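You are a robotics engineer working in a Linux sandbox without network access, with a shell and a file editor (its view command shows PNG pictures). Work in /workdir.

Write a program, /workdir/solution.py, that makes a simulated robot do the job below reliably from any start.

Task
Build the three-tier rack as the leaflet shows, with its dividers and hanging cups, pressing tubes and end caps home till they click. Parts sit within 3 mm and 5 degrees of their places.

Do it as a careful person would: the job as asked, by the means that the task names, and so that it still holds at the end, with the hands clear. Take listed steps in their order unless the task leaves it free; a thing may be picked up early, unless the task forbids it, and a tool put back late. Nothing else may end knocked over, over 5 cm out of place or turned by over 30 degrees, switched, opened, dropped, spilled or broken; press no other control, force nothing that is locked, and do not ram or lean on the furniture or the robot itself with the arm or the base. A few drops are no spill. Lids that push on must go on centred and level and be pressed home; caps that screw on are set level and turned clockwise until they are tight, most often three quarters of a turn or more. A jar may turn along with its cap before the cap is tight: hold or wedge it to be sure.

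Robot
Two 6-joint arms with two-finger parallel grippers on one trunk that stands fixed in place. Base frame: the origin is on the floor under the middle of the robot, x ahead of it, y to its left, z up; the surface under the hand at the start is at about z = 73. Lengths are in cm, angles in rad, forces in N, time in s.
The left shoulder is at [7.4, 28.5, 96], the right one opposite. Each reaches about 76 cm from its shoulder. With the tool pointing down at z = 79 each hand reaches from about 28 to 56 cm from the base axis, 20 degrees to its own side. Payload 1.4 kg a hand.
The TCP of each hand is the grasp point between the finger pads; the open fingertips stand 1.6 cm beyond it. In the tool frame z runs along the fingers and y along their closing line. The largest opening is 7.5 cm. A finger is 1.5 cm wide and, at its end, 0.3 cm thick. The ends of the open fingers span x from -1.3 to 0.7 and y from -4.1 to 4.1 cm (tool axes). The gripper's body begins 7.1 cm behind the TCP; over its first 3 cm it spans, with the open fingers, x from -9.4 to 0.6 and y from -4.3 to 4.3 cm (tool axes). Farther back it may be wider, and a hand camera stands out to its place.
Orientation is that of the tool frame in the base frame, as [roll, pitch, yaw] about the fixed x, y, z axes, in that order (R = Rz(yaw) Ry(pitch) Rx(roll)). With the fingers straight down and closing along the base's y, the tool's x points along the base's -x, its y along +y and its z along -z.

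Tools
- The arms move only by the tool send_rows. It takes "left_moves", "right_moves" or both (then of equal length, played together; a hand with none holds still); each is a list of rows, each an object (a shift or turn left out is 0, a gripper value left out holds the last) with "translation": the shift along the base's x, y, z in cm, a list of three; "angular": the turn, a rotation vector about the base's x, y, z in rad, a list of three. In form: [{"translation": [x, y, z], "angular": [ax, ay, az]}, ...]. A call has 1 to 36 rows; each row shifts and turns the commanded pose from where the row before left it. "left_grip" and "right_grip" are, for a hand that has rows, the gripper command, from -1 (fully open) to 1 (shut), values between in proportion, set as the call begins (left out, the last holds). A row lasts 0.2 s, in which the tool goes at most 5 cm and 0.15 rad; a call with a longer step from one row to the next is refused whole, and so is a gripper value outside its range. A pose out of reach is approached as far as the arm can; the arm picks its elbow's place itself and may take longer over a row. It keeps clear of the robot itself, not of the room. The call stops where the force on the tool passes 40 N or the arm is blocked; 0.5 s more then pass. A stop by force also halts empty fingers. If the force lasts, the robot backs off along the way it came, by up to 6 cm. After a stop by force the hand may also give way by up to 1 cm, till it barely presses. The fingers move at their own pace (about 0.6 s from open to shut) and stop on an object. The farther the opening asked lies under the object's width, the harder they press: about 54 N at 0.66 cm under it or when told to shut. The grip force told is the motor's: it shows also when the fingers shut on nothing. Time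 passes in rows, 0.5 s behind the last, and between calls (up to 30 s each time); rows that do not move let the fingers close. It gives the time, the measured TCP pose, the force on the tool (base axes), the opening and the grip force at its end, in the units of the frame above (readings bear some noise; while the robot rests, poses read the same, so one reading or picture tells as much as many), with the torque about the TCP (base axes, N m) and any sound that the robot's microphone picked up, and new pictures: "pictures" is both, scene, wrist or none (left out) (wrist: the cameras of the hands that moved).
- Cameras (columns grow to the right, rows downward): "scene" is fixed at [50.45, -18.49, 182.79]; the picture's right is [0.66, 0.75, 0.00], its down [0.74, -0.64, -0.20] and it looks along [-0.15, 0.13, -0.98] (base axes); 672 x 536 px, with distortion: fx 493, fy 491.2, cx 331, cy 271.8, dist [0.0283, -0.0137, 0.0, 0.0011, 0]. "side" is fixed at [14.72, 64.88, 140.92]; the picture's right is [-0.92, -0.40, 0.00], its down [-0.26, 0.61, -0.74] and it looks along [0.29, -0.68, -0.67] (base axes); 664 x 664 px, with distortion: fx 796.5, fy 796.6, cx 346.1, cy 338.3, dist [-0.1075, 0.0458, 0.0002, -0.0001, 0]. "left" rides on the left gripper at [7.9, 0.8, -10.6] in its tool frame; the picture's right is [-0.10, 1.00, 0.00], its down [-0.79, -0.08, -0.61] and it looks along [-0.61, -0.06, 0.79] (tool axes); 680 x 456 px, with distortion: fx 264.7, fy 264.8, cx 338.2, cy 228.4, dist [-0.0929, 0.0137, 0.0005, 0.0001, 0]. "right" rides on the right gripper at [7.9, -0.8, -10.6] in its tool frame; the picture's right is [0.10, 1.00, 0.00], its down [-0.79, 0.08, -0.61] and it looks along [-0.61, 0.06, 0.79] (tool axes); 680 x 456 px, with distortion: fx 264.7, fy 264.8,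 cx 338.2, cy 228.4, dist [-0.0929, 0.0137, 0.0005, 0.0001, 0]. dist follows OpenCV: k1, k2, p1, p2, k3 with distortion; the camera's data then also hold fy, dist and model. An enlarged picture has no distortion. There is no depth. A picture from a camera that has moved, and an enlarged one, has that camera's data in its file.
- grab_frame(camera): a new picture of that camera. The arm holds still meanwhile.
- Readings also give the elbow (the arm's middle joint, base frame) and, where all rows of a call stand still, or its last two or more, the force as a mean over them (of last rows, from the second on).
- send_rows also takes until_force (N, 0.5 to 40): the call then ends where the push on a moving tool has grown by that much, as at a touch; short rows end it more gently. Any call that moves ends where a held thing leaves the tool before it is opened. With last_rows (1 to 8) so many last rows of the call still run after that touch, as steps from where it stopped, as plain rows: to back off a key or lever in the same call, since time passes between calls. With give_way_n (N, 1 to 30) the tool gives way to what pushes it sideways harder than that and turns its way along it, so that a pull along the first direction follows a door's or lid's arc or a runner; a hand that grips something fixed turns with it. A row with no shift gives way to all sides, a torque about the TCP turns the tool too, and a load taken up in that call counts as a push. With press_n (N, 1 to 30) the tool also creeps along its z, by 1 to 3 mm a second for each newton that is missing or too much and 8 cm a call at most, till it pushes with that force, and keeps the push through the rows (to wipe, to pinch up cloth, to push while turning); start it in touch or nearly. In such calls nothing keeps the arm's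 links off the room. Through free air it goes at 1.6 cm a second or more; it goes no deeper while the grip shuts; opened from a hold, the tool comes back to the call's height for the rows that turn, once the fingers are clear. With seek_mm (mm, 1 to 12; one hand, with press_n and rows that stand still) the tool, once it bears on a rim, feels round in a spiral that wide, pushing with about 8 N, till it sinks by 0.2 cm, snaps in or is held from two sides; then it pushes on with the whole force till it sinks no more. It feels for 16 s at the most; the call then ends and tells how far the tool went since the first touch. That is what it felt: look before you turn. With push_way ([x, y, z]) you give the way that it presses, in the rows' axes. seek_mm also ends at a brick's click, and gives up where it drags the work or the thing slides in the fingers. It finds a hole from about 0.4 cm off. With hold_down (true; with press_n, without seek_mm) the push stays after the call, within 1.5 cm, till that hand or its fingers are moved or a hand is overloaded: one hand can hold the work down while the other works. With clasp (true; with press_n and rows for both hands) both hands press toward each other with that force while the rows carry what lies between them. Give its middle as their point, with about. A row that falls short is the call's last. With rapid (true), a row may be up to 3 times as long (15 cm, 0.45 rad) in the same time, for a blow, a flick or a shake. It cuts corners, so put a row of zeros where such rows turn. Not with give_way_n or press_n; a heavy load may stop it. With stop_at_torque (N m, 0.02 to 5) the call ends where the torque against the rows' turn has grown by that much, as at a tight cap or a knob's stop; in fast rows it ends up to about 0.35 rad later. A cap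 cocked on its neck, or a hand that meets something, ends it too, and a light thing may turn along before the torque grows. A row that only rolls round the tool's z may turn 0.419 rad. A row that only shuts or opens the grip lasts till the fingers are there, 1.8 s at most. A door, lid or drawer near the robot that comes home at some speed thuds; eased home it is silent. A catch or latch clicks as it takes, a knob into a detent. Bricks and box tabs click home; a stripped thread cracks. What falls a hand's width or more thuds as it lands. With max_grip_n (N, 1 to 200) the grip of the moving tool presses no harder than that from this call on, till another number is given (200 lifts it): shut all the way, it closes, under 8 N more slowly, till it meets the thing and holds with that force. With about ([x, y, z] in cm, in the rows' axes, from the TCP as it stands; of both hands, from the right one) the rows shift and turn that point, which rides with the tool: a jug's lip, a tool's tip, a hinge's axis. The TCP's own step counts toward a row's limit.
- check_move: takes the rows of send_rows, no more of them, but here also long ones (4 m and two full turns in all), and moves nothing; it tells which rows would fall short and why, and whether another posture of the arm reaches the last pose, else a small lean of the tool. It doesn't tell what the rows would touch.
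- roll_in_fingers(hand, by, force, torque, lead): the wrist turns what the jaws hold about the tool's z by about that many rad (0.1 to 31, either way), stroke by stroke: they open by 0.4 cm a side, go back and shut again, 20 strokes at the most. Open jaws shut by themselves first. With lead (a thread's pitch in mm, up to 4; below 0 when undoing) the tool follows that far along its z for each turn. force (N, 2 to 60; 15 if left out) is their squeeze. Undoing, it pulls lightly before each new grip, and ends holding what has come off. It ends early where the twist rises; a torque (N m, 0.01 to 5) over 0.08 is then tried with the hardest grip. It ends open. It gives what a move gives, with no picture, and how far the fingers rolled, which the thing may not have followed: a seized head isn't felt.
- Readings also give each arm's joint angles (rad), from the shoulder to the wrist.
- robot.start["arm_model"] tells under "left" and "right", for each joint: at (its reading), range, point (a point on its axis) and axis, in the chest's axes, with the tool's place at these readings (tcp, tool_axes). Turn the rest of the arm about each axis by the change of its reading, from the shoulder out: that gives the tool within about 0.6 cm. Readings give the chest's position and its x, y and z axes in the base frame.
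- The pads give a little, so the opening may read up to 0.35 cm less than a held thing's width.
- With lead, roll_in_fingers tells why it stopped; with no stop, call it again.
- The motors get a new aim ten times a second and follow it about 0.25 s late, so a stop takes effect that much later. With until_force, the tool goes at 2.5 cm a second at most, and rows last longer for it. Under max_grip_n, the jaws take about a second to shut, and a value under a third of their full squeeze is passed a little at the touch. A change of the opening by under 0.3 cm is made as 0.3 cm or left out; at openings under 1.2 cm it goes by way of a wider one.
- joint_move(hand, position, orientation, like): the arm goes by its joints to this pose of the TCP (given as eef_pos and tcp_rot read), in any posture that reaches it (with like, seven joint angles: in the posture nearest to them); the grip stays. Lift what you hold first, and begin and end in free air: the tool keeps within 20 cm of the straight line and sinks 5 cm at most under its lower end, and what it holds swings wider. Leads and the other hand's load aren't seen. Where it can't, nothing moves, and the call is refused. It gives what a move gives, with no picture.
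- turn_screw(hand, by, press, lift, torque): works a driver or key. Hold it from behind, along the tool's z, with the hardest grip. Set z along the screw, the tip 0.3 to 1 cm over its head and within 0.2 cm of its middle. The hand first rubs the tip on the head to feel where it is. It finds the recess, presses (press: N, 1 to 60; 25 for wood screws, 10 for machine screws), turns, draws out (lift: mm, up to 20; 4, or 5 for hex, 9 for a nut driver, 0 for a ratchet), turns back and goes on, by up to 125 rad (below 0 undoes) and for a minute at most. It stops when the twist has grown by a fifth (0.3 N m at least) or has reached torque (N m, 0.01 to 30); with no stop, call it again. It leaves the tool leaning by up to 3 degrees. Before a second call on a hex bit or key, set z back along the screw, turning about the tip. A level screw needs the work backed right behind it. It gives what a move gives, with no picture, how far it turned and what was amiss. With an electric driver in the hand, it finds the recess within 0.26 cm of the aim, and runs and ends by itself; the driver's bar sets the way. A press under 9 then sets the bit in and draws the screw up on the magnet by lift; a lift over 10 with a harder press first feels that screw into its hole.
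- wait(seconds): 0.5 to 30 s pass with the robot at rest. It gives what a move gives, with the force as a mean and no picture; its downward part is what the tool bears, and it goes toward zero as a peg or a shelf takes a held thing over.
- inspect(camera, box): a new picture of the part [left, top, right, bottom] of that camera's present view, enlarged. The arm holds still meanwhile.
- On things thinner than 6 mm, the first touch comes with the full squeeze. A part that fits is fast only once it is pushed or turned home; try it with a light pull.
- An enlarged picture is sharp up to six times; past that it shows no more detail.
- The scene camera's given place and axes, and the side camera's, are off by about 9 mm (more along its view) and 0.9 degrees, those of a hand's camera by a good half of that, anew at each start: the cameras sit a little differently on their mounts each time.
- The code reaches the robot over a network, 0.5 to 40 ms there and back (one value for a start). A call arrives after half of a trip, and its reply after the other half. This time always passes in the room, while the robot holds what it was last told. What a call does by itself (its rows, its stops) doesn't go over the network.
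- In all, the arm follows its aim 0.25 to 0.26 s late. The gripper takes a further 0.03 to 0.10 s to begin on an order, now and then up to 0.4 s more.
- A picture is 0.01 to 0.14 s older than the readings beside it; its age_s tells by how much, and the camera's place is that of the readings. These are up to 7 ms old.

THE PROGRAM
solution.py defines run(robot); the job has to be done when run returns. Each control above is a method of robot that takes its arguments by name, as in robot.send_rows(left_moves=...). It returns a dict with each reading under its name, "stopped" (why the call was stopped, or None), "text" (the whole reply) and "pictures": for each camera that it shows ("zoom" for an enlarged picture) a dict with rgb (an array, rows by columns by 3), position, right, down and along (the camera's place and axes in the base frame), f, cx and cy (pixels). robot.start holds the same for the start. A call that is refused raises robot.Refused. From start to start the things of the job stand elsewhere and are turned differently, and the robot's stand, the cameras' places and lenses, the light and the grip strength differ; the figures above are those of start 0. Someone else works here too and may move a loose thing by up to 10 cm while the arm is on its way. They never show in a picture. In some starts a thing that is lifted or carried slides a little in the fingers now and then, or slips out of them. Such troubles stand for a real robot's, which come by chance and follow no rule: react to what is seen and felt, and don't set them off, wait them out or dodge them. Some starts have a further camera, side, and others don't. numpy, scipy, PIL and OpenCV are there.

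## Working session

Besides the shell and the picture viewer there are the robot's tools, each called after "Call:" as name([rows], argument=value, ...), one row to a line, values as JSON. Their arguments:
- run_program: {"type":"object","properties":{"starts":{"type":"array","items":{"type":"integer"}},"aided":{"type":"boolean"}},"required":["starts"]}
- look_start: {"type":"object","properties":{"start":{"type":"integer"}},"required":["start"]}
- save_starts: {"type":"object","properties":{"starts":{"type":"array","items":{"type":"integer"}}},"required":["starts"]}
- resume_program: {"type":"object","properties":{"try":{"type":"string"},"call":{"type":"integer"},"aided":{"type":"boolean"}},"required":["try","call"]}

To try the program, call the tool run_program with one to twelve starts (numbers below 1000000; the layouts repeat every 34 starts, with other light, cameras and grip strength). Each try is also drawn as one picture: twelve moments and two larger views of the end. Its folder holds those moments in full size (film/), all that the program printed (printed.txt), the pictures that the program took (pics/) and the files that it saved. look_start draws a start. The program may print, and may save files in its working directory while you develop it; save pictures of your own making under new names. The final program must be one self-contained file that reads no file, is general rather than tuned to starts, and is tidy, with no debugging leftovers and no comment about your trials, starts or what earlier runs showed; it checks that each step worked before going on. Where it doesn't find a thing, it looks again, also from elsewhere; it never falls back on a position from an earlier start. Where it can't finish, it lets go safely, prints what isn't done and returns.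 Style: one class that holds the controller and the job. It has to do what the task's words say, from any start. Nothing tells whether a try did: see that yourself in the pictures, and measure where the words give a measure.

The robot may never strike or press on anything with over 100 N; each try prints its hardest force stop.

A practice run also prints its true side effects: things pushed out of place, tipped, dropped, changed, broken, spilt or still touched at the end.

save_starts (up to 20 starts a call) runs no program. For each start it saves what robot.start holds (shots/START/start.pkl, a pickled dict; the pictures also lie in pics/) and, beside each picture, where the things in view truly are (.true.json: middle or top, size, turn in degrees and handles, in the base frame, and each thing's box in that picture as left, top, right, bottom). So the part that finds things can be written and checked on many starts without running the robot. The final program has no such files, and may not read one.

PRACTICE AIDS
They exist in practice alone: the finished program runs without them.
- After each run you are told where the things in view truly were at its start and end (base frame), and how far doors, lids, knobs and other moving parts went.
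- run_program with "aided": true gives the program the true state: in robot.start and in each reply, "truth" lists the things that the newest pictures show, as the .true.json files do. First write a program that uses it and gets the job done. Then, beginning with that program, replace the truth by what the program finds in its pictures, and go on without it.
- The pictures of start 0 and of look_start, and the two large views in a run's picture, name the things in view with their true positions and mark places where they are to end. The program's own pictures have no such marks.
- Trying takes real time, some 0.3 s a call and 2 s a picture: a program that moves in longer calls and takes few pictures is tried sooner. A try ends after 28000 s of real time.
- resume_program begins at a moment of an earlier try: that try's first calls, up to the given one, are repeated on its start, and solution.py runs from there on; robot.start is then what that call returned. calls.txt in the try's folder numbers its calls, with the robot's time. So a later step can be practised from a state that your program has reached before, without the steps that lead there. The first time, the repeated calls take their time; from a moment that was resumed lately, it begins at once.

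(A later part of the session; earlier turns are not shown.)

```bash
cd /workdir; cat dev/src/a_geom.py dev/src/b_vis.py
```

```text
"""Builds the three-tier rack with two arms.

Every part has an edge model. The models are fitted to the pictures, and a
Kalman filter joins the fits into one estimate of the parts, the cameras'
mounts and the arms' joint errors. Each part is picked up, lined up by sight,
pressed home and checked. Lengths are in cm, angles in rad, forces in N.
"""
from functools import cache
from itertools import product
from types import SimpleNamespace as Record

import cv2
import numpy as np
from numpy.linalg import inv, norm
from scipy.sparse.csgraph import dijkstra
from scipy.spatial import ConvexHull
from scipy.spatial.transform import Rotation

DEG = np.pi / 180
UP = np.array([0., 0., 1.])
TABLE = 73.6


# ---------------------------------------------------------------- poses

def unit(v):
    return v / (norm(v, axis=-1, keepdims=True) + 1e-12)


def pose(place=(0, 0, 0), turn=(0, 0, 0)):
    """The 4 x 4 matrix of a place and a rotation vector."""
    T = np.eye(4)
    T[:3, :3] = cv2.Rodrigues(np.array(turn, float))[0]
    T[:3, 3] = place
    return T


def frame(axes, place):
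    """The 4 x 4 matrix of a place and three axes, made orthonormal."""
    return pose(place, Rotation.from_matrix(np.transpose(axes)).as_rotvec())


def twist(T):
    """Place and rotation vector of a pose, as six numbers."""
    return np.r_[T[:3, 3], Rotation.from_matrix(T[:3, :3]).as_rotvec()]


def gap(A, B):
    """The shift and the turn that lead from pose A to pose B."""
    return B[:3, 3] - A[:3, 3], Rotation.from_matrix(B[:3, :3] @ A[:3, :3].T).as_rotvec()


def shifted(T, by):
    return pose(by) @ T


def apply(T, points):
    return np.asarray(points) @ T[:3, :3].T + T[:3, 3]


def carried(poses, points):
    """The points as each of many poses places them."""
    return points @ poses[:, :3, :3].transpose(0, 2, 1) + poses[:, None, :3, 3]


def adjoint(T):
    R = T[:3, :3]
    return np.block([[R, np.cross(T[:3, 3], R.T).T], [np.zeros((3, 3)), R]])


def downward(yaw, tilt):
    """Tool axes: fingers down, then leant forward by tilt, facing yaw."""
    return pose(turn=yaw * UP) @ pose(turn=(0, np.pi - tilt, 0))


# ---------------------------------------------------------------- shapes

def ring(radius, z, centre=(0, 0), count=32):
    angle = np.arange(count) * 2 * np.pi / count
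    return np.c_[centre + radius * np.c_[np.cos(angle), np.sin(angle)], np.full(count, z)]


def rounded(a, b, radius, z, centre=(0, 0)):
    """A rectangle of half sides a and b with round corners."""
    angle = (np.arange(4)[:, None] + np.linspace(0, 1, 5)).ravel() * np.pi / 2
    corner = np.repeat([(1, 1), (-1, 1), (-1, -1), (1, -1)], 5, 0) * (a - radius, b - radius)
    return np.c_[centre + corner + radius * np.c_[np.cos(angle), np.sin(angle)], np.full(20, z)]


def loft(rings, pitch=0.22):
    """Points on the convex edges of the skin through the rings.

    A row holds the point, the normals of its two faces, whether the edge is
    sharp, and the point at which its visibility is tested.
    """
    V = np.array(rings)
    W = np.roll(V, -1, 1)
    normal = unit(np.cross(W[:-1] - V[1:], W[1:] - V[:-1]))
    middle = (V[:-1] + V[1:] + W[:-1] + W[1:]) / 4
    around = V[1:-1], W[1:-1], normal[:-1], normal[1:], middle[1:] - middle[:-1]
    across = V[:-1], V[1:], np.roll(normal, 1, 1), normal, middle - np.roll(middle, 1, 1)
    A, B, n1, n2, step = (np.r_[a.reshape(-1, 3), b.reshape(-1, 3)] for a, b in zip(around, across))
    bend = (n1 * n2).sum(1)
    convex = ((n2 - n1) * step).sum(1) > 1e-4
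    count = np.maximum(np.round(norm(B - A, axis=1) / pitch), 1).astype(int) * convex
    i = np.repeat(np.arange(len(A)), count)
    t = (np.arange(len(i)) - (np.cumsum(count) - count)[i] + 0.5) / count[i]
    P = A[i] + t[:, None] * (B - A)[i]
    return np.c_[P, n1[i], n2[i], bend[i] < np.cos(35 * DEG), P]


def corners(low, high):
    return np.array(list(product(*zip(low, high))), float)


def solid(points):
    """The convex hull of points, as bounding planes and as a bounding box."""
    low, high = points.min(0), points.max(0)
    return Record(planes=np.unique(ConvexHull(points).equations.round(4), axis=0), points=points,
                  centre=(low + high) / 2, half=(high - low) / 2)


def skin(points, pitch):
    """Points about a pitch apart all over the convex hull of points."""
    cloud = [points]
    for triangle in points[ConvexHull(points).simplices]:
        n = int(2 * norm(triangle - np.roll(triangle, 1, 0), axis=1).max() / pitch) + 1
        cloud.append(np.array([(i, j, n - i - j) for i in range(n + 1) for j in range(n + 1 - i)]) @ triangle / n)
    cloud = np.vstack(cloud)
    return cloud[np.unique((cloud / pitch).round(), axis=0, return_index=True)[1]]


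def shape(edges, *bodies):
    """Edges to be fitted, and convex bodies that hide and obstruct."""
    points = np.vstack(bodies)
    low, high = points.min(0), points.max(0)
    return Record(edges=np.vstack(edges or [np.zeros((0, 13))]), solids=[solid(body) for body in bodies],
                  box=corners(low, high), centre=(low + high) / 2, points=points)


def block(a, b, low, high, centre=(0, 0)):
    square = np.array([(1, 1), (-1, 1), (-1, -1), (1, -1)])
    return [np.c_[centre + square * (a, b) * k, np.full(4, z)]
            for k, z in ((0, low), (1, low), (1, high), (0, high))]


def walls(a, b, thick, height):
    """The floor and the four walls of an open box, as convex bodies."""
    wall = [corners((a - thick, 0.3 - b, 0), (a, b - 0.3, height)),
            corners((0.3 - a, b - thick, 0), (a - 0.3, b, height))]
    floor = corners((0.3 - a, 0.3 - b, 0), (a - 0.3, b - 0.3, 0.3))
    return wall + [w * (-1, -1, 1) for w in wall] + [floor]


def turned(*sections):
    """A round part from the (radius, height) outlines of its convex sections."""
    outline = [point for section in sections for point in section]
    outline = [(0, outline[0][1])] + outline + [(0, outline[-1][1])]
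    return shape([loft([ring(r, z) for r, z in outline], 0.15)],
                 *(np.vstack([ring(r, z, count=8) for r, z in section]) for section in sections))


TRAY_HEIGHT, TRAY_FLOOR = 3.6, 0.4
SOCKETS = [(x * 8.975, y * 4.0) for x, y in product((1, -1), repeat=2)]


def tray_shape():
    """Its origin is the middle of the bottom; the long walls run along x."""
    a, b, thick, top = 8.0, 5.5, 0.25, TRAY_HEIGHT
    edges = [loft([rounded(a - 1, b - 1, 0.6, 0), rounded(a, b, 0.6, 0), rounded(a, b, 0.6, top - 0.03),
                   rounded(a - thick, b - thick, 0.35, top - 0.03),
                   rounded(a - thick, b - thick, 0.35, TRAY_FLOOR)], 0.3)]
    edges[0] = edges[0][(abs(edges[0][:, 0]) < a - 0.1) | (abs(abs(edges[0][:, 1]) - 4) > 0.9)]
    bodies = walls(a, b, thick, top - 0.03)
    for centre in SOCKETS:
        outline = (0.765, 0), (1.175, 0), (1.175, top), (0.765, top), (0.57, top - 0.18), (0.57, 2)
        socket = loft([ring(r, z, centre) for r, z in outline])
        socket[socket[:, 2] > top - 0.2, 12] = top
        edges.append(socket[abs(socket[:, 0]) > a + 0.1])
        bodies.append(np.r_[ring(1.175, 0, centre, 10), ring(1.175, top, centre, 10)])
    return shape(edges, *bodies)


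def tube_shape(length):
    """Its origin is the middle of the lower shoulder."""
    return turned([(0.33, -1.5), (0.55, -1.27), (0.55, 0)], [(0.8, 0), (0.8, length)],
                  [(0.55, length), (0.55, length + 0.8), (0.3, length + 1.2)])


def cap_shape():
    """Its origin is the middle of the head's underside; the dome shows no creases."""
    cap = turned([(0.38, -1.2), (0.55, -1.0), (0.55, 0)], [(1.05, 0), (1.05, 1.2), (0.85, 1.6), (0.4, 1.8)])
    cap.edges[cap.edges[:, 2] > 0.5, 9] = 0
    return cap


def cup_shape():
    """Its origin is the middle of the bottom; the hook is on the +y side."""
    a, b, thick, rim, top = 2.5, 1.69, 0.23, 4.54, 4.84
    body = [rounded(a - 1, b - 1, 0.48, 0), rounded(a, b, 0.48, 0), rounded(a, b, 0.48, rim),
            rounded(a - thick, b - thick, 0.25, rim), rounded(a - thick, b - thick, 0.25, 0.3)]
    roof, lip = block(1.41, 0.48, top - 0.25, top, (0, 1.925)), block(1.41, 0.13, 3, top - 0.25, (0, 2.275))
    hook = np.r_[loft(roof, 0.1), loft(lip, 0.1)]
    hook = hook[(abs(hook[:, 2] - top + 0.25) > 0.01) | (hook[:, 1] < 2.1)]
    hook = hook[(hook[:, 2] > 3.6) | (hook[:, 1] > 2.4)]
    return shape([loft(body, 0.15), hook], *walls(a, b, thick, rim), np.vstack(roof), np.vstack(lip))


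def slab_shape(a, b, height, bevel=0):
    rings = block(a - bevel, b - bevel, bevel, height - bevel)
    return shape([loft(rings)], corners((-a, -b, 0), (a, b, height)))


FINGER = [(-4.55, 1.02, -4.76, 1.72), (-1.4, 0.83, -2.73, 0.63), (0.2, 0.71, -1.72, 0.41), (1.55, 0.63, -0.49, 0.28)]


def finger_rings(width):
    """Sections of the +y finger, from FINGER's height, two sides and thickness."""
    return [np.array([(near, width / 2 + thick, z), (far, width / 2 + 0.3 * thick, z),
                      (far, width / 2, z), (near, width / 2, z)]) for z, near, far, thick in FINGER]


def finger_edges(width):
    """The fingers' outline as their own camera sees it."""
    rings = finger_rings(width)
    edges = loft(rings + [np.tile(rings[-1].mean(0), (4, 1))], 0.1)
    x, y, z = edges[:, :3].T
    edges = edges[np.where(x > 0, y > width / 2 + 0.01, z > -2.5)]
    return np.r_[edges, edges * np.r_[np.tile((1, -1, 1), 3), 1, 1, -1, 1]]


@cache
def hand_shape(width, side):
    """Fingers, gripper body, wrist motors, and last the camera on its stick."""
    y = width / 2
    rings = [corners((-9.5, y, -7.6), (1.0, y + 2.7, -6))] + finger_rings(width)
    rings[1][1, 1] = y + 1.9
    finger = [np.r_[rings[0], rings[1]], np.r_[rings[1], rings[2]],
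              np.r_[rings[2], rings[4], rings[4] + (0, 0, 0.05)]]
    return shape([], *finger, *(f * (1, -1, 1) for f in finger),
                 corners((-9.5, -4.6, -9.4), (1.0, 4.6, -6.8)), corners((-7.6, -3.3, -22), (-1.2, 3.3, -9)),
                 corners((-2, side * 0.8 - 0.7, -13.5), (8, side * 0.8 + 0.7, -12)),
                 corners((6.9, side * 0.8 - 1.4, -14.1), (10.3, side * 0.8 + 1.4, -10.6)))


@cache
def hand_skin(side):
    """Points on the shut hand, and how each moves as the fingers open."""
    points = [skin(s.points, pitch) for s, pitch in zip(hand_shape(0, side).solids, (2, 1.2, 0.6) * 2 + (2.5, 3, 2, 2))]
    opening = np.repeat([0.5] * 3 + [-0.5] * 3 + [0] * 4, list(map(len, points)))
    return np.vstack(points), opening[:, None] * (0, 1, 0)


# ---------------------------------------------------------------- pictures

def lens(picture):
    """A picture with its lens data; camera points map to it by project."""
    rgb = picture["rgb"]
    return Record(rgb=rgb, size=np.array(rgb.shape[1::-1]), dist=picture.get("dist"), blurs={},
                  f=np.array([picture["f"], picture.get("fy", picture["f"])]),
                  c=np.array([picture["cx"], picture["cy"]]) - 0.5)


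def camera_pose(picture):
    return frame([picture[k] for k in ("right", "down", "along")], picture["position"])


def project(view, points):
    u = points[..., :2] / np.maximum(points[..., 2:], 0.5)
    if view.dist is not None:
        k1, k2, p1, p2 = view.dist[:4]
        x, y = u[..., 0], u[..., 1]
        r2 = np.minimum(x * x + y * y, 4)
        k = 1 + k1 * r2 + k2 * r2 * r2
        u = np.stack([x * k + 2 * p1 * x * y + p2 * (r2 + 2 * x * x),
                      y * k + 2 * p2 * x * y + p1 * (r2 + 2 * y * y)], -1)
    return u * view.f + view.c


GAMMA = 1.8


def blurred(view, sigma):
    if sigma not in view.blurs:
        view.blurs[sigma] = cv2.GaussianBlur(((view.rgb.astype(np.float32) + 20) / 128) ** GAMMA, (0, 0), sigma)
    return view.blurs[sigma]


def sample(image, pixels):
    pixels = pixels.astype(np.float32)
    return cv2.remap(image, pixels[..., 0], pixels[..., 1], cv2.INTER_LINEAR,
                     borderMode=cv2.BORDER_REPLICATE)


def hidden(points, blockers):
    """Which points, in camera axes, lie behind a (pose, solids) blocker."""
    out = np.zeros(len(points), bool)
    rays = unit(points)
    for T, solids in blockers:
        centres = apply(T, [s.centre for s in solids])
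        radii = norm([s.half for s in solids], axis=1)
        near = (rays @ centres.T) ** 2 > (centres ** 2).sum(1) - radii ** 2
        for k in np.flatnonzero(near.any(0)):
            i = np.flatnonzero(near[:, k] & ~out)
            normals = solids[k].planes[:, :3] @ T[:3, :3].T
            room = normals @ T[:3, 3] - solids[k].planes[:, 3] - 0.04
            rate = points[i] @ normals.T
            t = room / np.where(abs(rate) < 1e-9, 1e-9, rate)
            out[i] = np.where(rate < 0, t, 0).max(1) < np.where(rate >= 0, t, 1).min(1)
    return out


def outline(view, T, edges, up, blockers=()):
    """The edge points that show when the shape has pose T in camera axes.

    Each gets its normal in the picture, and the side that should be the
    brighter one because it faces up (0 where that is unknown).
    """
    eye = unit(inv(T)[:3, 3] - edges[:, :3])
    a, b = (eye * edges[:, 3:6]).sum(1), (eye * edges[:, 6:9]).sum(1)
    keep = np.where(edges[:, 9] > 0, np.maximum(a, b) > 0.03, a * b < 0)
    X = apply(T, edges[:, :3])
    u = project(view, X[keep])
    keep[keep] = (X[keep, 2] > 2) & (u > 4).all(1) & (u < view.size - 5).all(1)
    keep[keep] = ~hidden(apply(T, edges[keep, 10:]), blockers)
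    edges, X, a, b = edges[keep], X[keep], a[keep], b[keep]
    tangent = unit(np.cross(edges[:, 3:6], edges[:, 6:9])) @ T[:3, :3].T
    tangent = unit(project(view, X + 0.02 * tangent) - project(view, X))
    l1, l2 = edges[:, 3:6] @ up, edges[:, 6:9] @ up
    light = np.where(a > 0.1, l1, 0.6 * (l2 < 0.6) * l2 / 0.6) - np.where(b > 0.1, l2, (l1 < 0.6) * l1)
    return Record(points=edges[:, :3], normals=tangent[:, ::-1] * (1, -1), kept=keep,
                  bright=np.sign(light) * (abs(light) > 0.25) * edges[:, 9])


def find_edges(view, pixels, line, reach):
    """Offset and contrast of the likeliest picture edge along each normal."""
    sigma = 0.8 if reach < 4 else 1.2 if reach < 8 else 1.8
    steps = np.arange(-reach - 2, reach + 3)
    path = pixels[:, None] + steps[:, None] * line.normals[:, None]
    side = 2 * sigma * line.normals[:, None, ::-1] * (1, -1)
    strips = [sample(blurred(view, sigma), path + k * side) for k in (-1, 0, 1)]
    total = sum(strips)
    light = total.mean(1, keepdims=True) / 3 * GAMMA
    slope = (total[:, 2:] - total[:, :-2]) / 6 / light
    skew = (strips[2] - strips[0])[:, 1:-1] / (4 * sigma) / light
    strength = np.sqrt((slope ** 2).mean(-1)) * sigma
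    merit = strength - 1.5 * np.sqrt((skew ** 2).mean(-1)) * sigma
    merit *= np.where(line.bright[:, None] * slope.mean(-1) < 0, 0.3, 1)
    peak = (strength[:, 1:-1] >= strength[:, :-2]) & (strength[:, 1:-1] > strength[:, 2:])
    merit = np.clip(merit[:, 1:-1], 0, 0.05) * peak
    best = (merit * np.exp(-1.4 * (steps[2:-2] / reach) ** 2)).argmax(1)
    rows = np.arange(len(pixels))
    a, b, c = (strength[rows, best + k] for k in range(3))
    fine = np.clip((a - c) / np.minimum(2 * (a - 2 * b + c), -1e-6), -0.5, 0.5)
    return best - reach + fine, merit[rows, best]


def edge_maps(view, shrink):
    """Edge strength for 16 signed and 8 unsigned directions, spread a little."""
    key = "maps", shrink
    if key not in view.blurs:
        image = cv2.resize(cv2.log(blurred(view, 1.2)) / GAMMA, None, fx=1 / shrink, fy=1 / shrink,
                           interpolation=cv2.INTER_AREA)
        gx, gy = (cv2.Sobel(image, -1, *order, scale=1 / 8) for order in ((1, 0), (0, 1)))
        xx, yy, xy = (gx * gx).mean(-1), (gy * gy).mean(-1), (gx * gy).mean(-1)
        size = np.sqrt(np.hypot(xx - yy, 2 * xy))
        angle = np.arctan2(2 * xy, xx - yy) / 2
        angle += np.pi * (gx.mean(-1) * np.cos(angle) + gy.mean(-1) * np.sin(angle) < 0)
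        sector, size = angle * 8 / np.pi, size ** 2 / (size ** 2 + 0.02 ** 2)
        maps = [size * np.clip(1.7 - abs((sector - k + 8) % 16 - 8), 0, 1) for k in range(16)]
        maps += [maps[k] + maps[k + 8] for k in range(8)]
        view.blurs[key] = np.stack([cv2.GaussianBlur(cv2.dilate(m.astype(np.float32), None), (0, 0), 0.8)
                                    for m in maps])
    return view.blurs[key]


def edge_score(view, shrink, points, line, pick):
    """Mean edge strength under each set of camera points."""
    maps = edge_maps(view, shrink)
    normals, bright = line.normals[pick], line.bright[pick]
    sector = np.round(np.arctan2(normals[:, 1], normals[:, 0]) * 8 / np.pi).astype(int)
    sector = np.where(bright == 0, 16 + sector % 8, (sector + 8 * (bright < 0)) % 16)
    u = np.floor((project(view, points) + 0.5) / shrink).astype(int)
    return maps[sector, u[..., 1].clip(0, maps.shape[1] - 1), u[..., 0].clip(0, maps.shape[2] - 1)].mean(-1)


def coarse_search(view, T, cov, line, blur):
    """The best twist out of rounds of random ones, drawn ever closer."""
    rng = np.random.default_rng(0)
    pick = rng.permutation(len(line.points))[:130]
    root = np.linalg.cholesky(cov)
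    draws = 1.3 * rng.normal(size=(3000 if blur > 12 else 600, 6))
    for shrink in (8, 6, 4, 4, 2, 2)[0 if blur > 30 else 2 if blur > 8 else 4:]:
        x = draws @ root.T
        turn = T[:3, :3] @ Rotation.from_rotvec(x[:, 3:]).as_matrix()
        points = line.points[pick] @ turn.transpose(0, 2, 1) + apply(T, x[:, :3])[:, None]
        score = edge_score(view, shrink, points, line, pick) - 0.002 * (draws ** 2).sum(1)
        best = draws[np.argsort(-score)[:25]]
        spread = 0.4 * np.cov(best.T) + 0.0004 * np.eye(6)
        draws = np.r_[best, best[rng.integers(0, 12, 700)] + rng.multivariate_normal(np.zeros(6), spread, 700)]
    return root @ draws[0]


def pixel_rates(view, T, line):
    """The edge points' pixels, and their motion along the normals per twist."""
    X = apply(T, line.points)
    u = project(view, X)
    rate = np.stack([((project(view, X + 1e-3 * e) - u) * line.normals).sum(1) for e in np.eye(3)], 1)
    rate = 1e3 * rate @ T[:3, :3]
    return u, np.c_[rate, np.cross(line.points, rate)]


def fit_shape(view, prior, cov, edges, up, blockers):
    """Fits a shape's pose in camera axes, given a prior and its covariance.

    blockers(T) lists what may hide the shape when it has pose T. The result
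    holds the share of edge points that were found, and what the picture says
    about the twist from the prior, in information form.
    """
    line = outline(view, prior, edges, up, blockers(prior))
    if len(line.points) < 25:
        return None
    cov = cov + 1e-8 * np.eye(6)
    rates = pixel_rates(view, prior, line)[1]
    blur = np.sqrt(((rates @ cov) * rates).sum(1).mean())
    x = coarse_search(view, prior, cov, line, blur) if blur > 2 else np.zeros(6)
    T = prior @ pose(x[:3], x[3:])
    for stage, reach in enumerate((7, 5, 4, 3, 3)):
        if stage == 3 or (stage == 0 and blur > 2):
            line = outline(view, T, edges, up, blockers(T))
            if len(line.points) < 25:
                return None
        u, rates = pixel_rates(view, T, line)
        offset, merit = find_edges(view, u, line, reach)
        x, step = twist(inv(prior) @ T), np.zeros(6)
        for _ in range(4):
            miss = offset - rates @ step
            weight = np.minimum(merit / 0.02, 1) ** 2 / (1 + (miss / (0.2 * reach)) ** 2) ** 1.5
            weight /= 1.5 + len(weight) / 150
            info = (rates.T * weight) @ rates
            pull = (rates.T * weight) @ (offset + rates @ x)
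            step = np.linalg.solve(info + inv(cov), pull) - x
        T = T @ pose(step[:3], step[3:])
    found = (abs(offset - rates @ step) < 1.6) & (merit > 0.005)
    x = x + step
    return Record(T=T, info=info, pull=pull, quality=found.mean(), found=found, line=line,
                  surprise=np.sqrt(x @ inv(cov) @ x), blur=blur)
```

```bash
cd /workdir; cat dev/src/c_arm.py dev/src/d_parts.py
```

```text
# ---------------------------------------------------------------- arms

JOINTS = [0, 1, 3, 4, 5, 6]


def screw(point, axis):
    S = np.zeros((4, 4))
    S[:3] = np.c_[np.cross(np.eye(3), axis), np.cross(point, axis)]
    return S


def links(screws, q):
    """How far each of the six links has moved at joint angles q."""
    T, moved = np.eye(4), []
    for S, angle in zip(screws, np.moveaxis(q, -1, 0)):
        angle = angle[..., None, None]
        T = T @ (np.eye(4) + np.sin(angle) * S + (1 - np.cos(angle)) * S @ S)
        moved.append(T)
    return moved


def arm_model(start, name):
    """The joints and the tool of an arm, with all joints at zero."""
    model, chest = start["arm_model"][name], np.array(start["chest position"])
    at, limits, points, axes = (np.array(model[k])[JOINTS] for k in ("at", "range", "point", "axis"))
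    back = links(map(screw, points + chest, unit(axes)), -at)
    points = np.array([apply(T, p) for T, p in zip(back, points + chest)])
    axes = np.round([T[:3, :3] @ a for T, a in zip(back, axes)])
    home = back[-1] @ frame(model["tool_axes"], model["tcp"] + chest)
    home[:3, :3] = home[:3, :3].round()
    screws = list(map(screw, points, axes))
    points[4, 0] = points[5, 0]
    return Record(name=name, side=-axes[0, 2], limits=limits, points=points, home=home, screws=screws)


def forward(arm, q):
    return links(arm.screws, q)[-1] @ arm.home


def inverse(arm, T):
    """Joint angles for tool poses T; out of reach, the elbow comes out straight."""
    move, s = T @ inv(arm.home), arm.side
    wrist = move[..., :3, :3] @ arm.points[4] + move[..., :3, 3] - arm.points[0]
    yaw = np.arctan2(wrist[..., 1], wrist[..., 0])
    M = Rotation.from_rotvec(-yaw[..., None] * UP).as_matrix() @ move[..., :3, :3]
    pitch = np.arctan2(-s * M[..., 0, 1], -s * M[..., 2, 1])
    shoulder, upper, fore, last = np.diff(arm.points[:5], axis=0) @ (1j, 0, 1)
    span = wrist[..., 2] + 1j * norm(wrist[..., :2], axis=-1) - shoulder - last * np.exp(1j * pitch)
    cosine = (abs(span) ** 2 - abs(upper) ** 2 - abs(fore) ** 2) / abs(2 * upper * fore)
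    elbow = np.arccos(cosine.clip(-1, 1)) - np.angle(fore / upper)
    lean = np.angle(span / (upper + fore * np.exp(1j * elbow)))
    return np.stack([-s * yaw, lean, elbow, np.angle(np.exp(1j * (pitch - lean - elbow))),
                     np.arccos(M[..., 1, 1].clip(-1, 1)),
                     np.arctan2(-s * M[..., 1, 0], s * M[..., 1, 2])], -1)


def joint_rates(arm, q):
    """The tool's twist about the base's origin per unit of each joint angle."""
    S = [T @ S @ inv(T) for T, S in zip(links(arm.screws, q), arm.screws)]
    return np.array(S)[:, (0, 1, 2, 2, 0, 1), (3, 3, 3, 1, 2, 0)].T


def strain(arm, q):
    """Grows as joints near their limits or the elbow straightens; 1 or more is out of reach."""
    low, high = arm.limits.T + [(0, 0, 0.45, 0, 0.25, 0), (0, 0, 0, 0, -0.25, 0)]
    return np.clip(1.2 - np.minimum(q - low, high - q) / 0.35, 0, None).max(-1) ** 2


def limb_shapes(arm):
    """Upper arm, forearm and wrist link, with all joints at zero."""
    ball = corners((-3.4, -4, -3.4), (3.4, 4, 3.4))
    shoulder, elbow, pitch, wrist = arm.points[1:5, None] + ball
    bodies = (shoulder, elbow), (elbow, pitch), (pitch, wrist - (5.5, 0, 0), wrist)
    return [shape([], np.vstack(body)) for body in bodies]


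def clearance(points, obstacles, reach=3.0):
    """How far, up to reach, each point keeps off the (pose, shape) obstacles."""
    flat = points.reshape(-1, 3)
    x, y, z = flat.T.copy()
    room = np.full(len(flat), reach)
    for T, body in obstacles:
        box = apply(T, body.box)
        low, high = box.min(0) - reach, box.max(0) + reach
        i = np.flatnonzero((x > low[0]) & (x < high[0]) & (y > low[1]) & (y < high[1])
                           & (z > low[2]) & (z < high[2]))
        local = apply(inv(T), flat[i]).T
        for s in body.solids if len(i) else ():
            d = abs(local - s.centre[:, None]) - s.half[:, None]
            room[i] = np.minimum(room[i], norm(np.maximum(d, 0), axis=0) + np.minimum(d.max(0), 0))
    return room.reshape(points.shape[:-1])


# ---------------------------------------------------------------- the kit

def grasps(places, yaws, tilts, width, deep=0.3, cost=0.0, turn=(0, 0, 0)):
    """(tool pose, width, cost) for each place, which lies deep beyond the TCP."""
    return [(pose(place, np.multiply(turn, DEG)) @ downward(yaw * DEG, tilt * DEG) @ pose((0, 0, -deep)), width, cost)
            for place, yaw, tilt in product(places, yaws, tilts)]


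def kind(body, turns, holds, depth, way, force):
    """A kind of part.

    turns are the poses in which it looks the same, and holds its grasps. It
    goes into its seat by depth, through the poses of way, and clicks at less
    than force if that is not zero.
    """
    tools, widths, costs = map(np.array, zip(*holds))
    return dict(shape=body, skin=skin(body.points, 1.0), turns=np.array(turns), depth=depth, way=way, force=force,
                grasps=Record(tools=tools, widths=widths, costs=costs))


def spins(count):
    return [pose(turn=UP * 2 * np.pi * k / count) for k in range(count)]


def raised(*heights):
    return [pose(height * UP) for height in heights]


def tray_kind(ribs):
    tilts = range(-20, 51, 10)
    holds = grasps([(7.875, 0, 2.7)], (90, -90), tilts, 0.25)
    if len(ribs) == 2:
        holds += grasps([(-0.5, 5.375, 2.7)], [0], tilts, 0.25) + grasps([(0.5, 5.375, 2.7)], [180], tilts, 0.25)
    return kind(tray_shape(), spins(2), holds, 1.2, raised(1.8, 0.3), 0)


def tube_kind(length):
    holds = grasps([(0, 0, length - 2)], [0], range(-60, 91, 10), 1.6)
    holds += grasps([(0, 0, length - 2), (0, 0, length / 2)], [0], range(-90, 91, 10), 1.6, 1.05, 1.0)
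    return kind(tube_shape(length), spins(24), holds, 1.5, raised(2.0, 0.6), 32)


def cap_kind():
    holds = []
    for tilt in range(-50, 91, 10):
        low = 0.6 * np.cos(tilt * DEG) + 0.6 * abs(np.sin(tilt * DEG))
        holds += grasps([(0, 0, 0.3 + low)], [0], [tilt], 2.1, 1.0)
    return kind(cap_shape(), spins(24), holds, 1.2, raised(1.7, 0.4), 32)


def divider_kind():
    holds = grasps([(0, 0, 3)], [90], range(-30, 61, 10), 0.4)
    way = [pose((0, 0, 3.7)), pose((0, 0, 2.2)), pose((0, 0, 0.3))]
    return kind(slab_shape(0.2, 5.15, 4, 0.03), spins(2), holds, 3.2, way, 0)


def cup_kind():
    tilts = range(-30, 61, 10)
    holds = grasps([(0, -0.4, 3.3)], (90, -90), tilts, 5.0)
    way = [pose((0, -0.15, 2.1)), pose((0, 0, 1.0)), pose((0, 0.05, 0.3))]
    return kind(cup_shape(), spins(1), holds, 1.6, way, 0)


def holder_kind(a, height):
    body = slab_shape(a, 9.2, height)
    return dict(shape=body)


def kit():
    return {"cream tray": tray_kind((-2.7, 2.7)), "green tray": tray_kind([0]), "pink tray": tray_kind([0]),
            "white tube": tube_kind(10), "blue tube": tube_kind(7.5), "cap": cap_kind(),
            "divider": divider_kind(), "cup": cup_kind(),
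            "holder": holder_kind(2.2, 1.8), "divider holder": holder_kind(2.5, 1.6)}
```

```bash
cd /workdir; cat dev/src/e_core.py
```

```text
# ---------------------------------------------------------------- the controller and the job

REACH = np.array([45, 45, 35, 25, 20, 14])
STIFFNESS = np.array([8000, 8000, 8000, 1000, 1000, 1000])
STILL = {"translation": [0, 0, 0]}
OPEN, PLAY, BACK, LIFT = 7.5, 2.0, 6.0, 4.0


class RackBuilder:
    """Trouble in a step is raised as RuntimeError; the step is then tried anew."""

    def __init__(self, robot):
        self.robot, self.reading = robot, robot.start
        self.rng = np.random.default_rng(0)
        self.nodes, self.cov = [], np.zeros((0, 0))
        self.kit, self.parts = kit(), []
        self.fences = [(np.eye(4), shape([], corners((-15, -44, 76), (15, 44, 90))))]
        self.table = self.node(pose(TABLE * UP), (0, 0, 0.2, 0, 0, 0),
                               shape=shape([], corners((-200, -200, -20), (200, 200, 0))))
        self.arms = [self.new_arm(name) for name in ("left", "right")]
        scene = robot.start["pictures"]["scene"]
        self.scene = self.node(camera_pose(scene), (0.6, 0.6, 1.2, 0.012, 0.012, 0.012),
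                               name="scene", view=lens(scene))

    def new_arm(self, name):
        arm = self.node(np.eye(4), np.zeros(6), **vars(arm_model(self.robot.start, name)))
        arm.q = arm.aim = self.joints(arm)
        arm.sag = np.zeros(6)
        arm.bias, arm.bias_slot = np.zeros(6), self.grow((0.015, 0.015, 0.015, 0.03, 0.05, 0.05))
        picture = self.robot.start["pictures"][name]
        arm.mount = inv(forward(arm, arm.q)) @ camera_pose(picture)
        arm.eye = self.node(arm.mount, (0.3, 0.3, 0.6, 0.006, 0.006, 0.006), arm, name=name, view=lens(picture))
        arm.width, arm.load = self.reading[name + "_width"], None
        arm.limbs = limb_shapes(arm)
        arm.skins = [skin(limb.points, 4) for limb in arm.limbs]
        return arm

    def new_part(self, name, parent, local, spread):
        part = self.node(local, np.zeros(6), parent, name=name, done=False, **self.kit[name])
        self.loosen(part, spread)
        self.parts.append(part)
        return part

    def other(self, arm):
        return self.arms[arm is self.arms[0]]

    # ------------------------------------------------------------ the estimate

    def grow(self, spread):
        """Adds six states to the filter."""
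        n = len(self.cov)
        self.cov = np.pad(self.cov, (0, 6))
        self.cov[n:, n:] = np.diag(np.square(spread))
        return slice(n, n + 6)

    def node(self, local, spread, parent=None, **fields):
        """An uncertain pose, local to a parent; its states are a twist in its own axes."""
        self.nodes.append(Record(local=local, parent=parent, slot=self.grow(spread), bias=None, **fields))
        return self.nodes[-1]

    def where(self, node):
        if node is None:
            return np.eye(4)
        base = self.where(node.parent) if node.bias is None else forward(node, node.q + node.bias)
        return base @ node.local

    def rates(self, node):
        """A node's twist in the base frame per unit of each state."""
        if node is None:
            return np.zeros((6, len(self.cov)))
        J = self.rates(node.parent)
        J[:, node.slot] = adjoint(self.where(node))
        if node.bias is not None:
            J[:, node.bias_slot] = joint_rates(node, node.q + node.bias)
        return J

    def relative(self, node, other):
        """A node's pose in another's axes, and its twist there per unit of each state."""
        T = self.where(node)
        return inv(self.where(other)) @ T, adjoint(inv(T)) @ (self.rates(node) - self.rates(other))

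    def update(self, H, info, pull, floor):
        """Takes in what is known of the twist H @ states, and trusts it no finer than floor."""
        gain = self.cov @ H.T @ inv(np.eye(6) + info @ (H @ self.cov @ H.T + floor))
        step = gain @ pull
        self.cov -= gain @ info @ H @ self.cov
        self.cov = (self.cov + self.cov.T) / 2
        for node in self.nodes:
            node.local = node.local @ pose(*step[node.slot].reshape(2, 3))
        for arm in self.arms:
            arm.bias = arm.bias + step[arm.bias_slot]

    def loosen(self, node, spread, axes=None, keep=1.0):
        """Adds doubt along the base's axes about the node's middle, or along the given frame."""
        T = self.where(node)
        if axes is None:
            axes = pose(apply(T, node.shape.centre))
        A = adjoint(inv(T) @ axes) * spread
        self.cov[node.slot] *= keep
        self.cov[:, node.slot] *= keep
        self.cov[node.slot, node.slot] += A @ A.T

    def attach(self, node, parent):
        """From now on the node rides with this parent."""
        node.local, H = self.relative(node, parent)
        node.parent = parent
        F = np.eye(len(self.cov))
        F[node.slot] = H
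        self.cov = F @ self.cov @ F.T

    def put(self, node, parent, local, spread, axes=None):
        """Forgets the node's past and starts from a new pose."""
        node.parent, node.local = parent, local
        self.loosen(node, spread, axes, keep=0)

    def follow(self, arm, q):
        """Takes new joint readings; the farther the arm has gone, the less its last small error holds."""
        way = norm(REACH * (q - arm.q))
        if way > 0.01:
            keep = 0.97 * np.exp(-way / 40)
            arm.q, arm.local = q, pose(*keep * twist(arm.local).reshape(2, 3))
            spread = np.sqrt(1 - keep ** 2) * np.repeat((0.15, 0.005), 3)
            self.loosen(arm, spread, self.where(arm), keep)

    # ------------------------------------------------------------ looking

    def robot_shapes(self, arm, q=None):
        """The (pose, shape) pairs of an arm, with its hand last."""
        q = arm.q + arm.bias if q is None else q
        hand = forward(arm, q) @ arm.local, hand_shape(round(arm.width, 1), arm.side)
        return list(zip(links(arm.screws, q)[1:4], arm.limbs)) + [hand]

    def blockers(self, eye, but=None):
        """What may hide things from a camera, as (pose in its axes, solids)."""
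        things = [(self.where(part), part.shape.solids) for part in self.parts if part is not but]
        things.append((self.fences[0][0], self.fences[0][1].solids))
        for arm in self.arms:
            shapes = [(T, body.solids) for T, body in self.robot_shapes(arm)]
            things += [(shapes[-1][0], shapes[-1][1][:-2])] if arm.eye is eye else shapes
        back = inv(self.where(eye))
        return [(back @ T, solids) for T, solids in things]

    def picture(self, eye, points=None):
        """A new picture, enlarged to show the points; None if they are out of view."""
        if points is None:
            reply = self.robot.grab_frame(camera=eye.name)
        else:
            X, size = apply(inv(self.where(eye)), points), eye.view.size
            u = project(eye.view, X[X[:, 2] > 2]).clip(0, size)
            if len(u) == 0 or np.ptp(u, axis=0).min() < 2:
                return None
            least = max(1 / 6, 0.028 * eye.view.f[0] / X[:, 2].mean())
            half = size / 2 * min(max(*np.ptp(u, axis=0) / size, least), 1)
            middle = np.clip((u.min(0) + u.max(0)) / 2, half, size - half)
            reply = self.robot.inspect(camera=eye.name, box=np.r_[middle - half, middle + half].astype(int).tolist())
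        picture, = reply["pictures"].values()
        if eye.parent is not None:
            self.follow(eye.parent, inverse(eye.parent, camera_pose(picture) @ inv(eye.parent.mount)))
        return Record(eye=eye, **vars(lens(picture)))

    def fit(self, view, part):
        """Fits a part to a picture, without changing the estimate."""
        prior, H = self.relative(part, view.eye)
        floor = np.diag(np.repeat((0.012, 0.0012), 3) ** 2)
        others = self.blockers(view.eye, part)
        fit = fit_shape(view, prior, H @ self.cov @ H.T + floor, part.shape.edges, self.where(part)[2, :3],
                        lambda T: [(T, part.shape.solids)] + others)
        return fit and Record(H=H, floor=floor, **vars(fit))

    def refine(self, view, part):
        """Updates the estimate if the part shows about where it should, and tells whether it did."""
        fit = self.fit(view, part)
        if fit is None or fit.quality < 0.6 or fit.surprise > 7:
            return False
        self.update(fit.H, fit.info, fit.pull, fit.floor)
        return True

    def look(self, eye, *parts, margin=1.5):
        """One picture of the parts; tells of each whether it showed."""
        points = np.vstack([apply(self.where(part), part.shape.box) for part in parts])
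        view = self.picture(eye, (points[:, None] + corners([-margin] * 3, [margin] * 3)).reshape(-1, 3))
        return [view is not None and self.refine(view, part) for part in parts]

    def see_fingers(self, arm, view):
        """Finds how a hand's camera sits from the fingers' outline."""
        prior, H = self.relative(arm, arm.eye)
        floor = np.diag(np.repeat((0.05, 0.01), 3) ** 2)
        fit = fit_shape(view, prior, H @ self.cov @ H.T, finger_edges(arm.width), np.zeros(3), lambda T: [])
        if fit is None or fit.quality < 0.7:
            return False
        self.update(H, fit.info, fit.pull, floor)
        return True

    # ------------------------------------------------------------ planning

    def obstacles(self, arm, but=None, other=True):
        """What an arm has to keep off, as (pose, shape) pairs."""
        things = [(self.where(part), part.shape) for part in self.parts + [self.table]
                  if part.parent is not arm and part is not but]
        return things + self.fences + (self.robot_shapes(self.other(arm)) if other else [])

    def bulk(self, arm):
        """Points on the hand and on its load, in tool axes."""
        points, opening = hand_skin(arm.side)
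        load = [apply(arm.load.local, arm.load.skin)] if arm.load else []
        return np.vstack([points + opening * arm.width] + load)

    def room(self, arm, q, hand, obstacles, margin=0.0):
        """The clearance of an arm at each of the true joint angles q.

        With margin, a point loses that share of its distance from the fingertips.
        """
        moved = links(arm.screws, q)
        upper = arm.skins[0][arm.skins[0][:, 2] > arm.points[1, 2] + 8]
        tools = moved[5] @ arm.home
        points = [carried(T, p) for T, p in zip(moved[1:4], [upper] + arm.skins[1:])]
        points = np.concatenate(points + [carried(tools, hand)], 1)
        room = clearance(points, obstacles)
        if margin:
            room -= margin * np.clip(norm(points - tools[:, None, :3, 3], axis=-1) - 2.5, 0, 15)
        return room.min(1)

    def route(self, arm, goal):
        """Joint angles between which straight moves lead clear of everything to the goal."""
        hand, obstacles = self.bulk(arm), self.obstacles(arm)
        ends = np.array([arm.q + arm.bias, goal])
        T = forward(arm, ends)
        near = [shifted(E, way * d) for E in T for d in (2, 5, 9, 14)
                for way in (UP, -E[:3, 2], UP - E[:3, 2], (-1, 0, 0.3) * np.ones(3))]
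        spots = np.r_[ends, inverse(arm, np.array(near))]
        for count in (20, 80, 250):
            mix = ends[0] + self.rng.uniform(0, 1, (count, 1)) * (goal - ends[0])
            high = forward(arm, mix + self.rng.normal(size=mix.shape) * (0.1 + count / 400))
            high[:, :3, 3] += self.rng.uniform((-8, 0, 0), (0, 0, 14), (count, 3))
            spots = np.r_[spots, inverse(arm, high)]
            room = self.room(arm, spots, hand, obstacles)
            keep = (np.arange(len(spots)) < 2) | ((strain(arm, spots) < 1) & (room > 1.2))
            spots, room = spots[keep], room[keep]
            way = norm(REACH * (spots[:, None] - spots), axis=-1)
            cost, free = way + 10 + 4 * (6 - room[:, None] - room), np.zeros(way.shape, bool)
            for _ in range(100 + count):
                before = dijkstra(cost, indices=1, return_predecessors=True)[1]
                path = [0]
                while path[-1] > 1 or len(path) == 1:
                    path.append(before[path[-1]])
                if path[-1] < 0:
                    break
                for a, b in zip(path, path[1:]):
                    if not free[a, b]:
                        t = np.linspace(0, 1, int(way[a, b] / 2.5) + 3)[1:-1]
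                        need = np.minimum(room[a] + 0.1 * t * way[a, b], room[b] + 0.1 * (1 - t) * way[a, b])
                        q = spots[a] + t[:, None] * (spots[b] - spots[a])
                        free[a, b] = (self.room(arm, q, hand, obstacles) > np.minimum(need - 0.4, 2.3)).all()
                    if not free[a, b]:
                        cost[a, b] = cost[b, a] = np.inf
                        break
                else:
                    return spots[path[1:]]
        raise RuntimeError(f"the {arm.name} arm finds no free way")

    # ------------------------------------------------------------ moving

    def joints(self, arm):
        return np.array(self.reading[arm.name + "_joint angles"])[JOINTS]

    def take_reading(self, reading):
        self.reading = reading
        for arm in self.arms:
            arm.width = reading[arm.name + "_width"]
            if abs(self.joints(arm) - arm.q).max() > 0.004:
                self.follow(arm, self.joints(arm))

    def send(self, arm, aims, rest=0, **options):
        """Commands a run of joint angles as rows."""
        T = forward(arm, np.vstack([arm.aim, aims]))
        rows = [{"translation": shift.tolist(), "angular": turn.tolist()}
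                for shift, turn in map(gap, T, T[1:])] + [STILL] * rest
        for k in range(0, len(rows), 36):
            self.take_reading(self.robot.send_rows(**{arm.name + "_moves": rows[k:k + 36]}, **options))
            self.follow(arm, self.joints(arm))
            if self.reading["stopped"]:
                arm.aim = arm.q
                raise RuntimeError(f"the {arm.name} arm was stopped: {self.reading['stopped']}")
        arm.aim = np.array(aims[-1])

    def legs(self, arm, path, speed=1.0):
        """Rows of joint angles through the path, easing in and out of each leg."""
        aims = []
        for a, b in zip([arm.aim, *path], path):
            T = forward(arm, np.linspace(a, b, 21))
            steps = norm(list(map(gap, T, T[1:])), axis=-1).max(0) * 20
            count = int(max(steps / (4.5, 0.135)) * np.pi / 2 / speed) + 2
            aims.append(a + (1 - np.cos(np.linspace(0, np.pi, count + 1)[1:, None])) / 2 * (b - a))
        return np.vstack(aims)

    def aim_for(self, arm, T):
        """The joint readings at which the tool truly has pose T."""
        return inverse(arm, T @ inv(arm.local)) - arm.bias

    def travel(self, arm, T):
        """Goes round everything to the tool pose T; an idle arm in the way makes room."""
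        q, other = inverse(arm, T), self.other(arm)
        if other.load is None and self.room(arm, q[None], self.bulk(arm), self.robot_shapes(other))[0] < 2.9:
            self.park(other)
        try:
            path = self.route(arm, q)
        except RuntimeError:
            if other.load is not None or not self.park(other):
                raise
            path = self.route(arm, q)
        arm.sag = np.zeros(6)
        self.send(arm, self.legs(arm, path - arm.bias), rest=1)

    def park(self, arm):
        """Takes an arm aside; tells whether it had to move."""
        q = inverse(arm, shifted(downward(1.15 * arm.side, 0.35), (20, 60 * arm.side, 102)))
        if abs(q - arm.bias - arm.q).max() < 0.1:
            return False
        self.send(arm, self.legs(arm, self.route(arm, q) - arm.bias), rest=1)
        return True

    def glide(self, arm, *poses, pace=1.0):
        """Goes straight through tool poses; tells how far the tool ends from the last."""
        path = [forward(arm, arm.aim - arm.sag + arm.bias) @ arm.local]
        for T in poses:
            start, (shift, turn) = path[-1], gap(path[-1], T)
            count = int(max(norm(shift), 15 * norm(turn)) / pace) + 1
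            path += [shifted(pose(turn=turn * t) @ shifted(start, -start[:3, 3]), start[:3, 3] + shift * t)
                     for t in np.linspace(0, 1, count + 1)[1:]]
        aims = self.aim_for(arm, np.array(path[1:]))
        if strain(arm, aims + arm.bias).max() > 1.35:
            raise RuntimeError(f"the {arm.name} arm does not reach that far")
        self.send(arm, aims + arm.sag, rest=1)
        return gap(poses[-1], self.where(arm))[0]

    def trim(self, arm):
        """From now on, aims beyond the goal by what the joints now fall short."""
        arm.sag = np.clip(arm.aim - arm.q, -0.03, 0.03)

    def push(self, arm, T, point, force):
        """Strains the soft joints so that the tool, held at pose T, exerts a force at a point."""
        q = self.aim_for(arm, T)
        torque = joint_rates(arm, q + arm.bias).T @ np.r_[force, np.cross(point, force)]
        self.send(arm, self.legs(arm, [q + torque / STIFFNESS], 0.7), rest=1)

    def grip(self, arm, width):
        self.send(arm, [arm.aim], **{arm.name + "_grip": 1 - min(width, OPEN) / 3.75})
```

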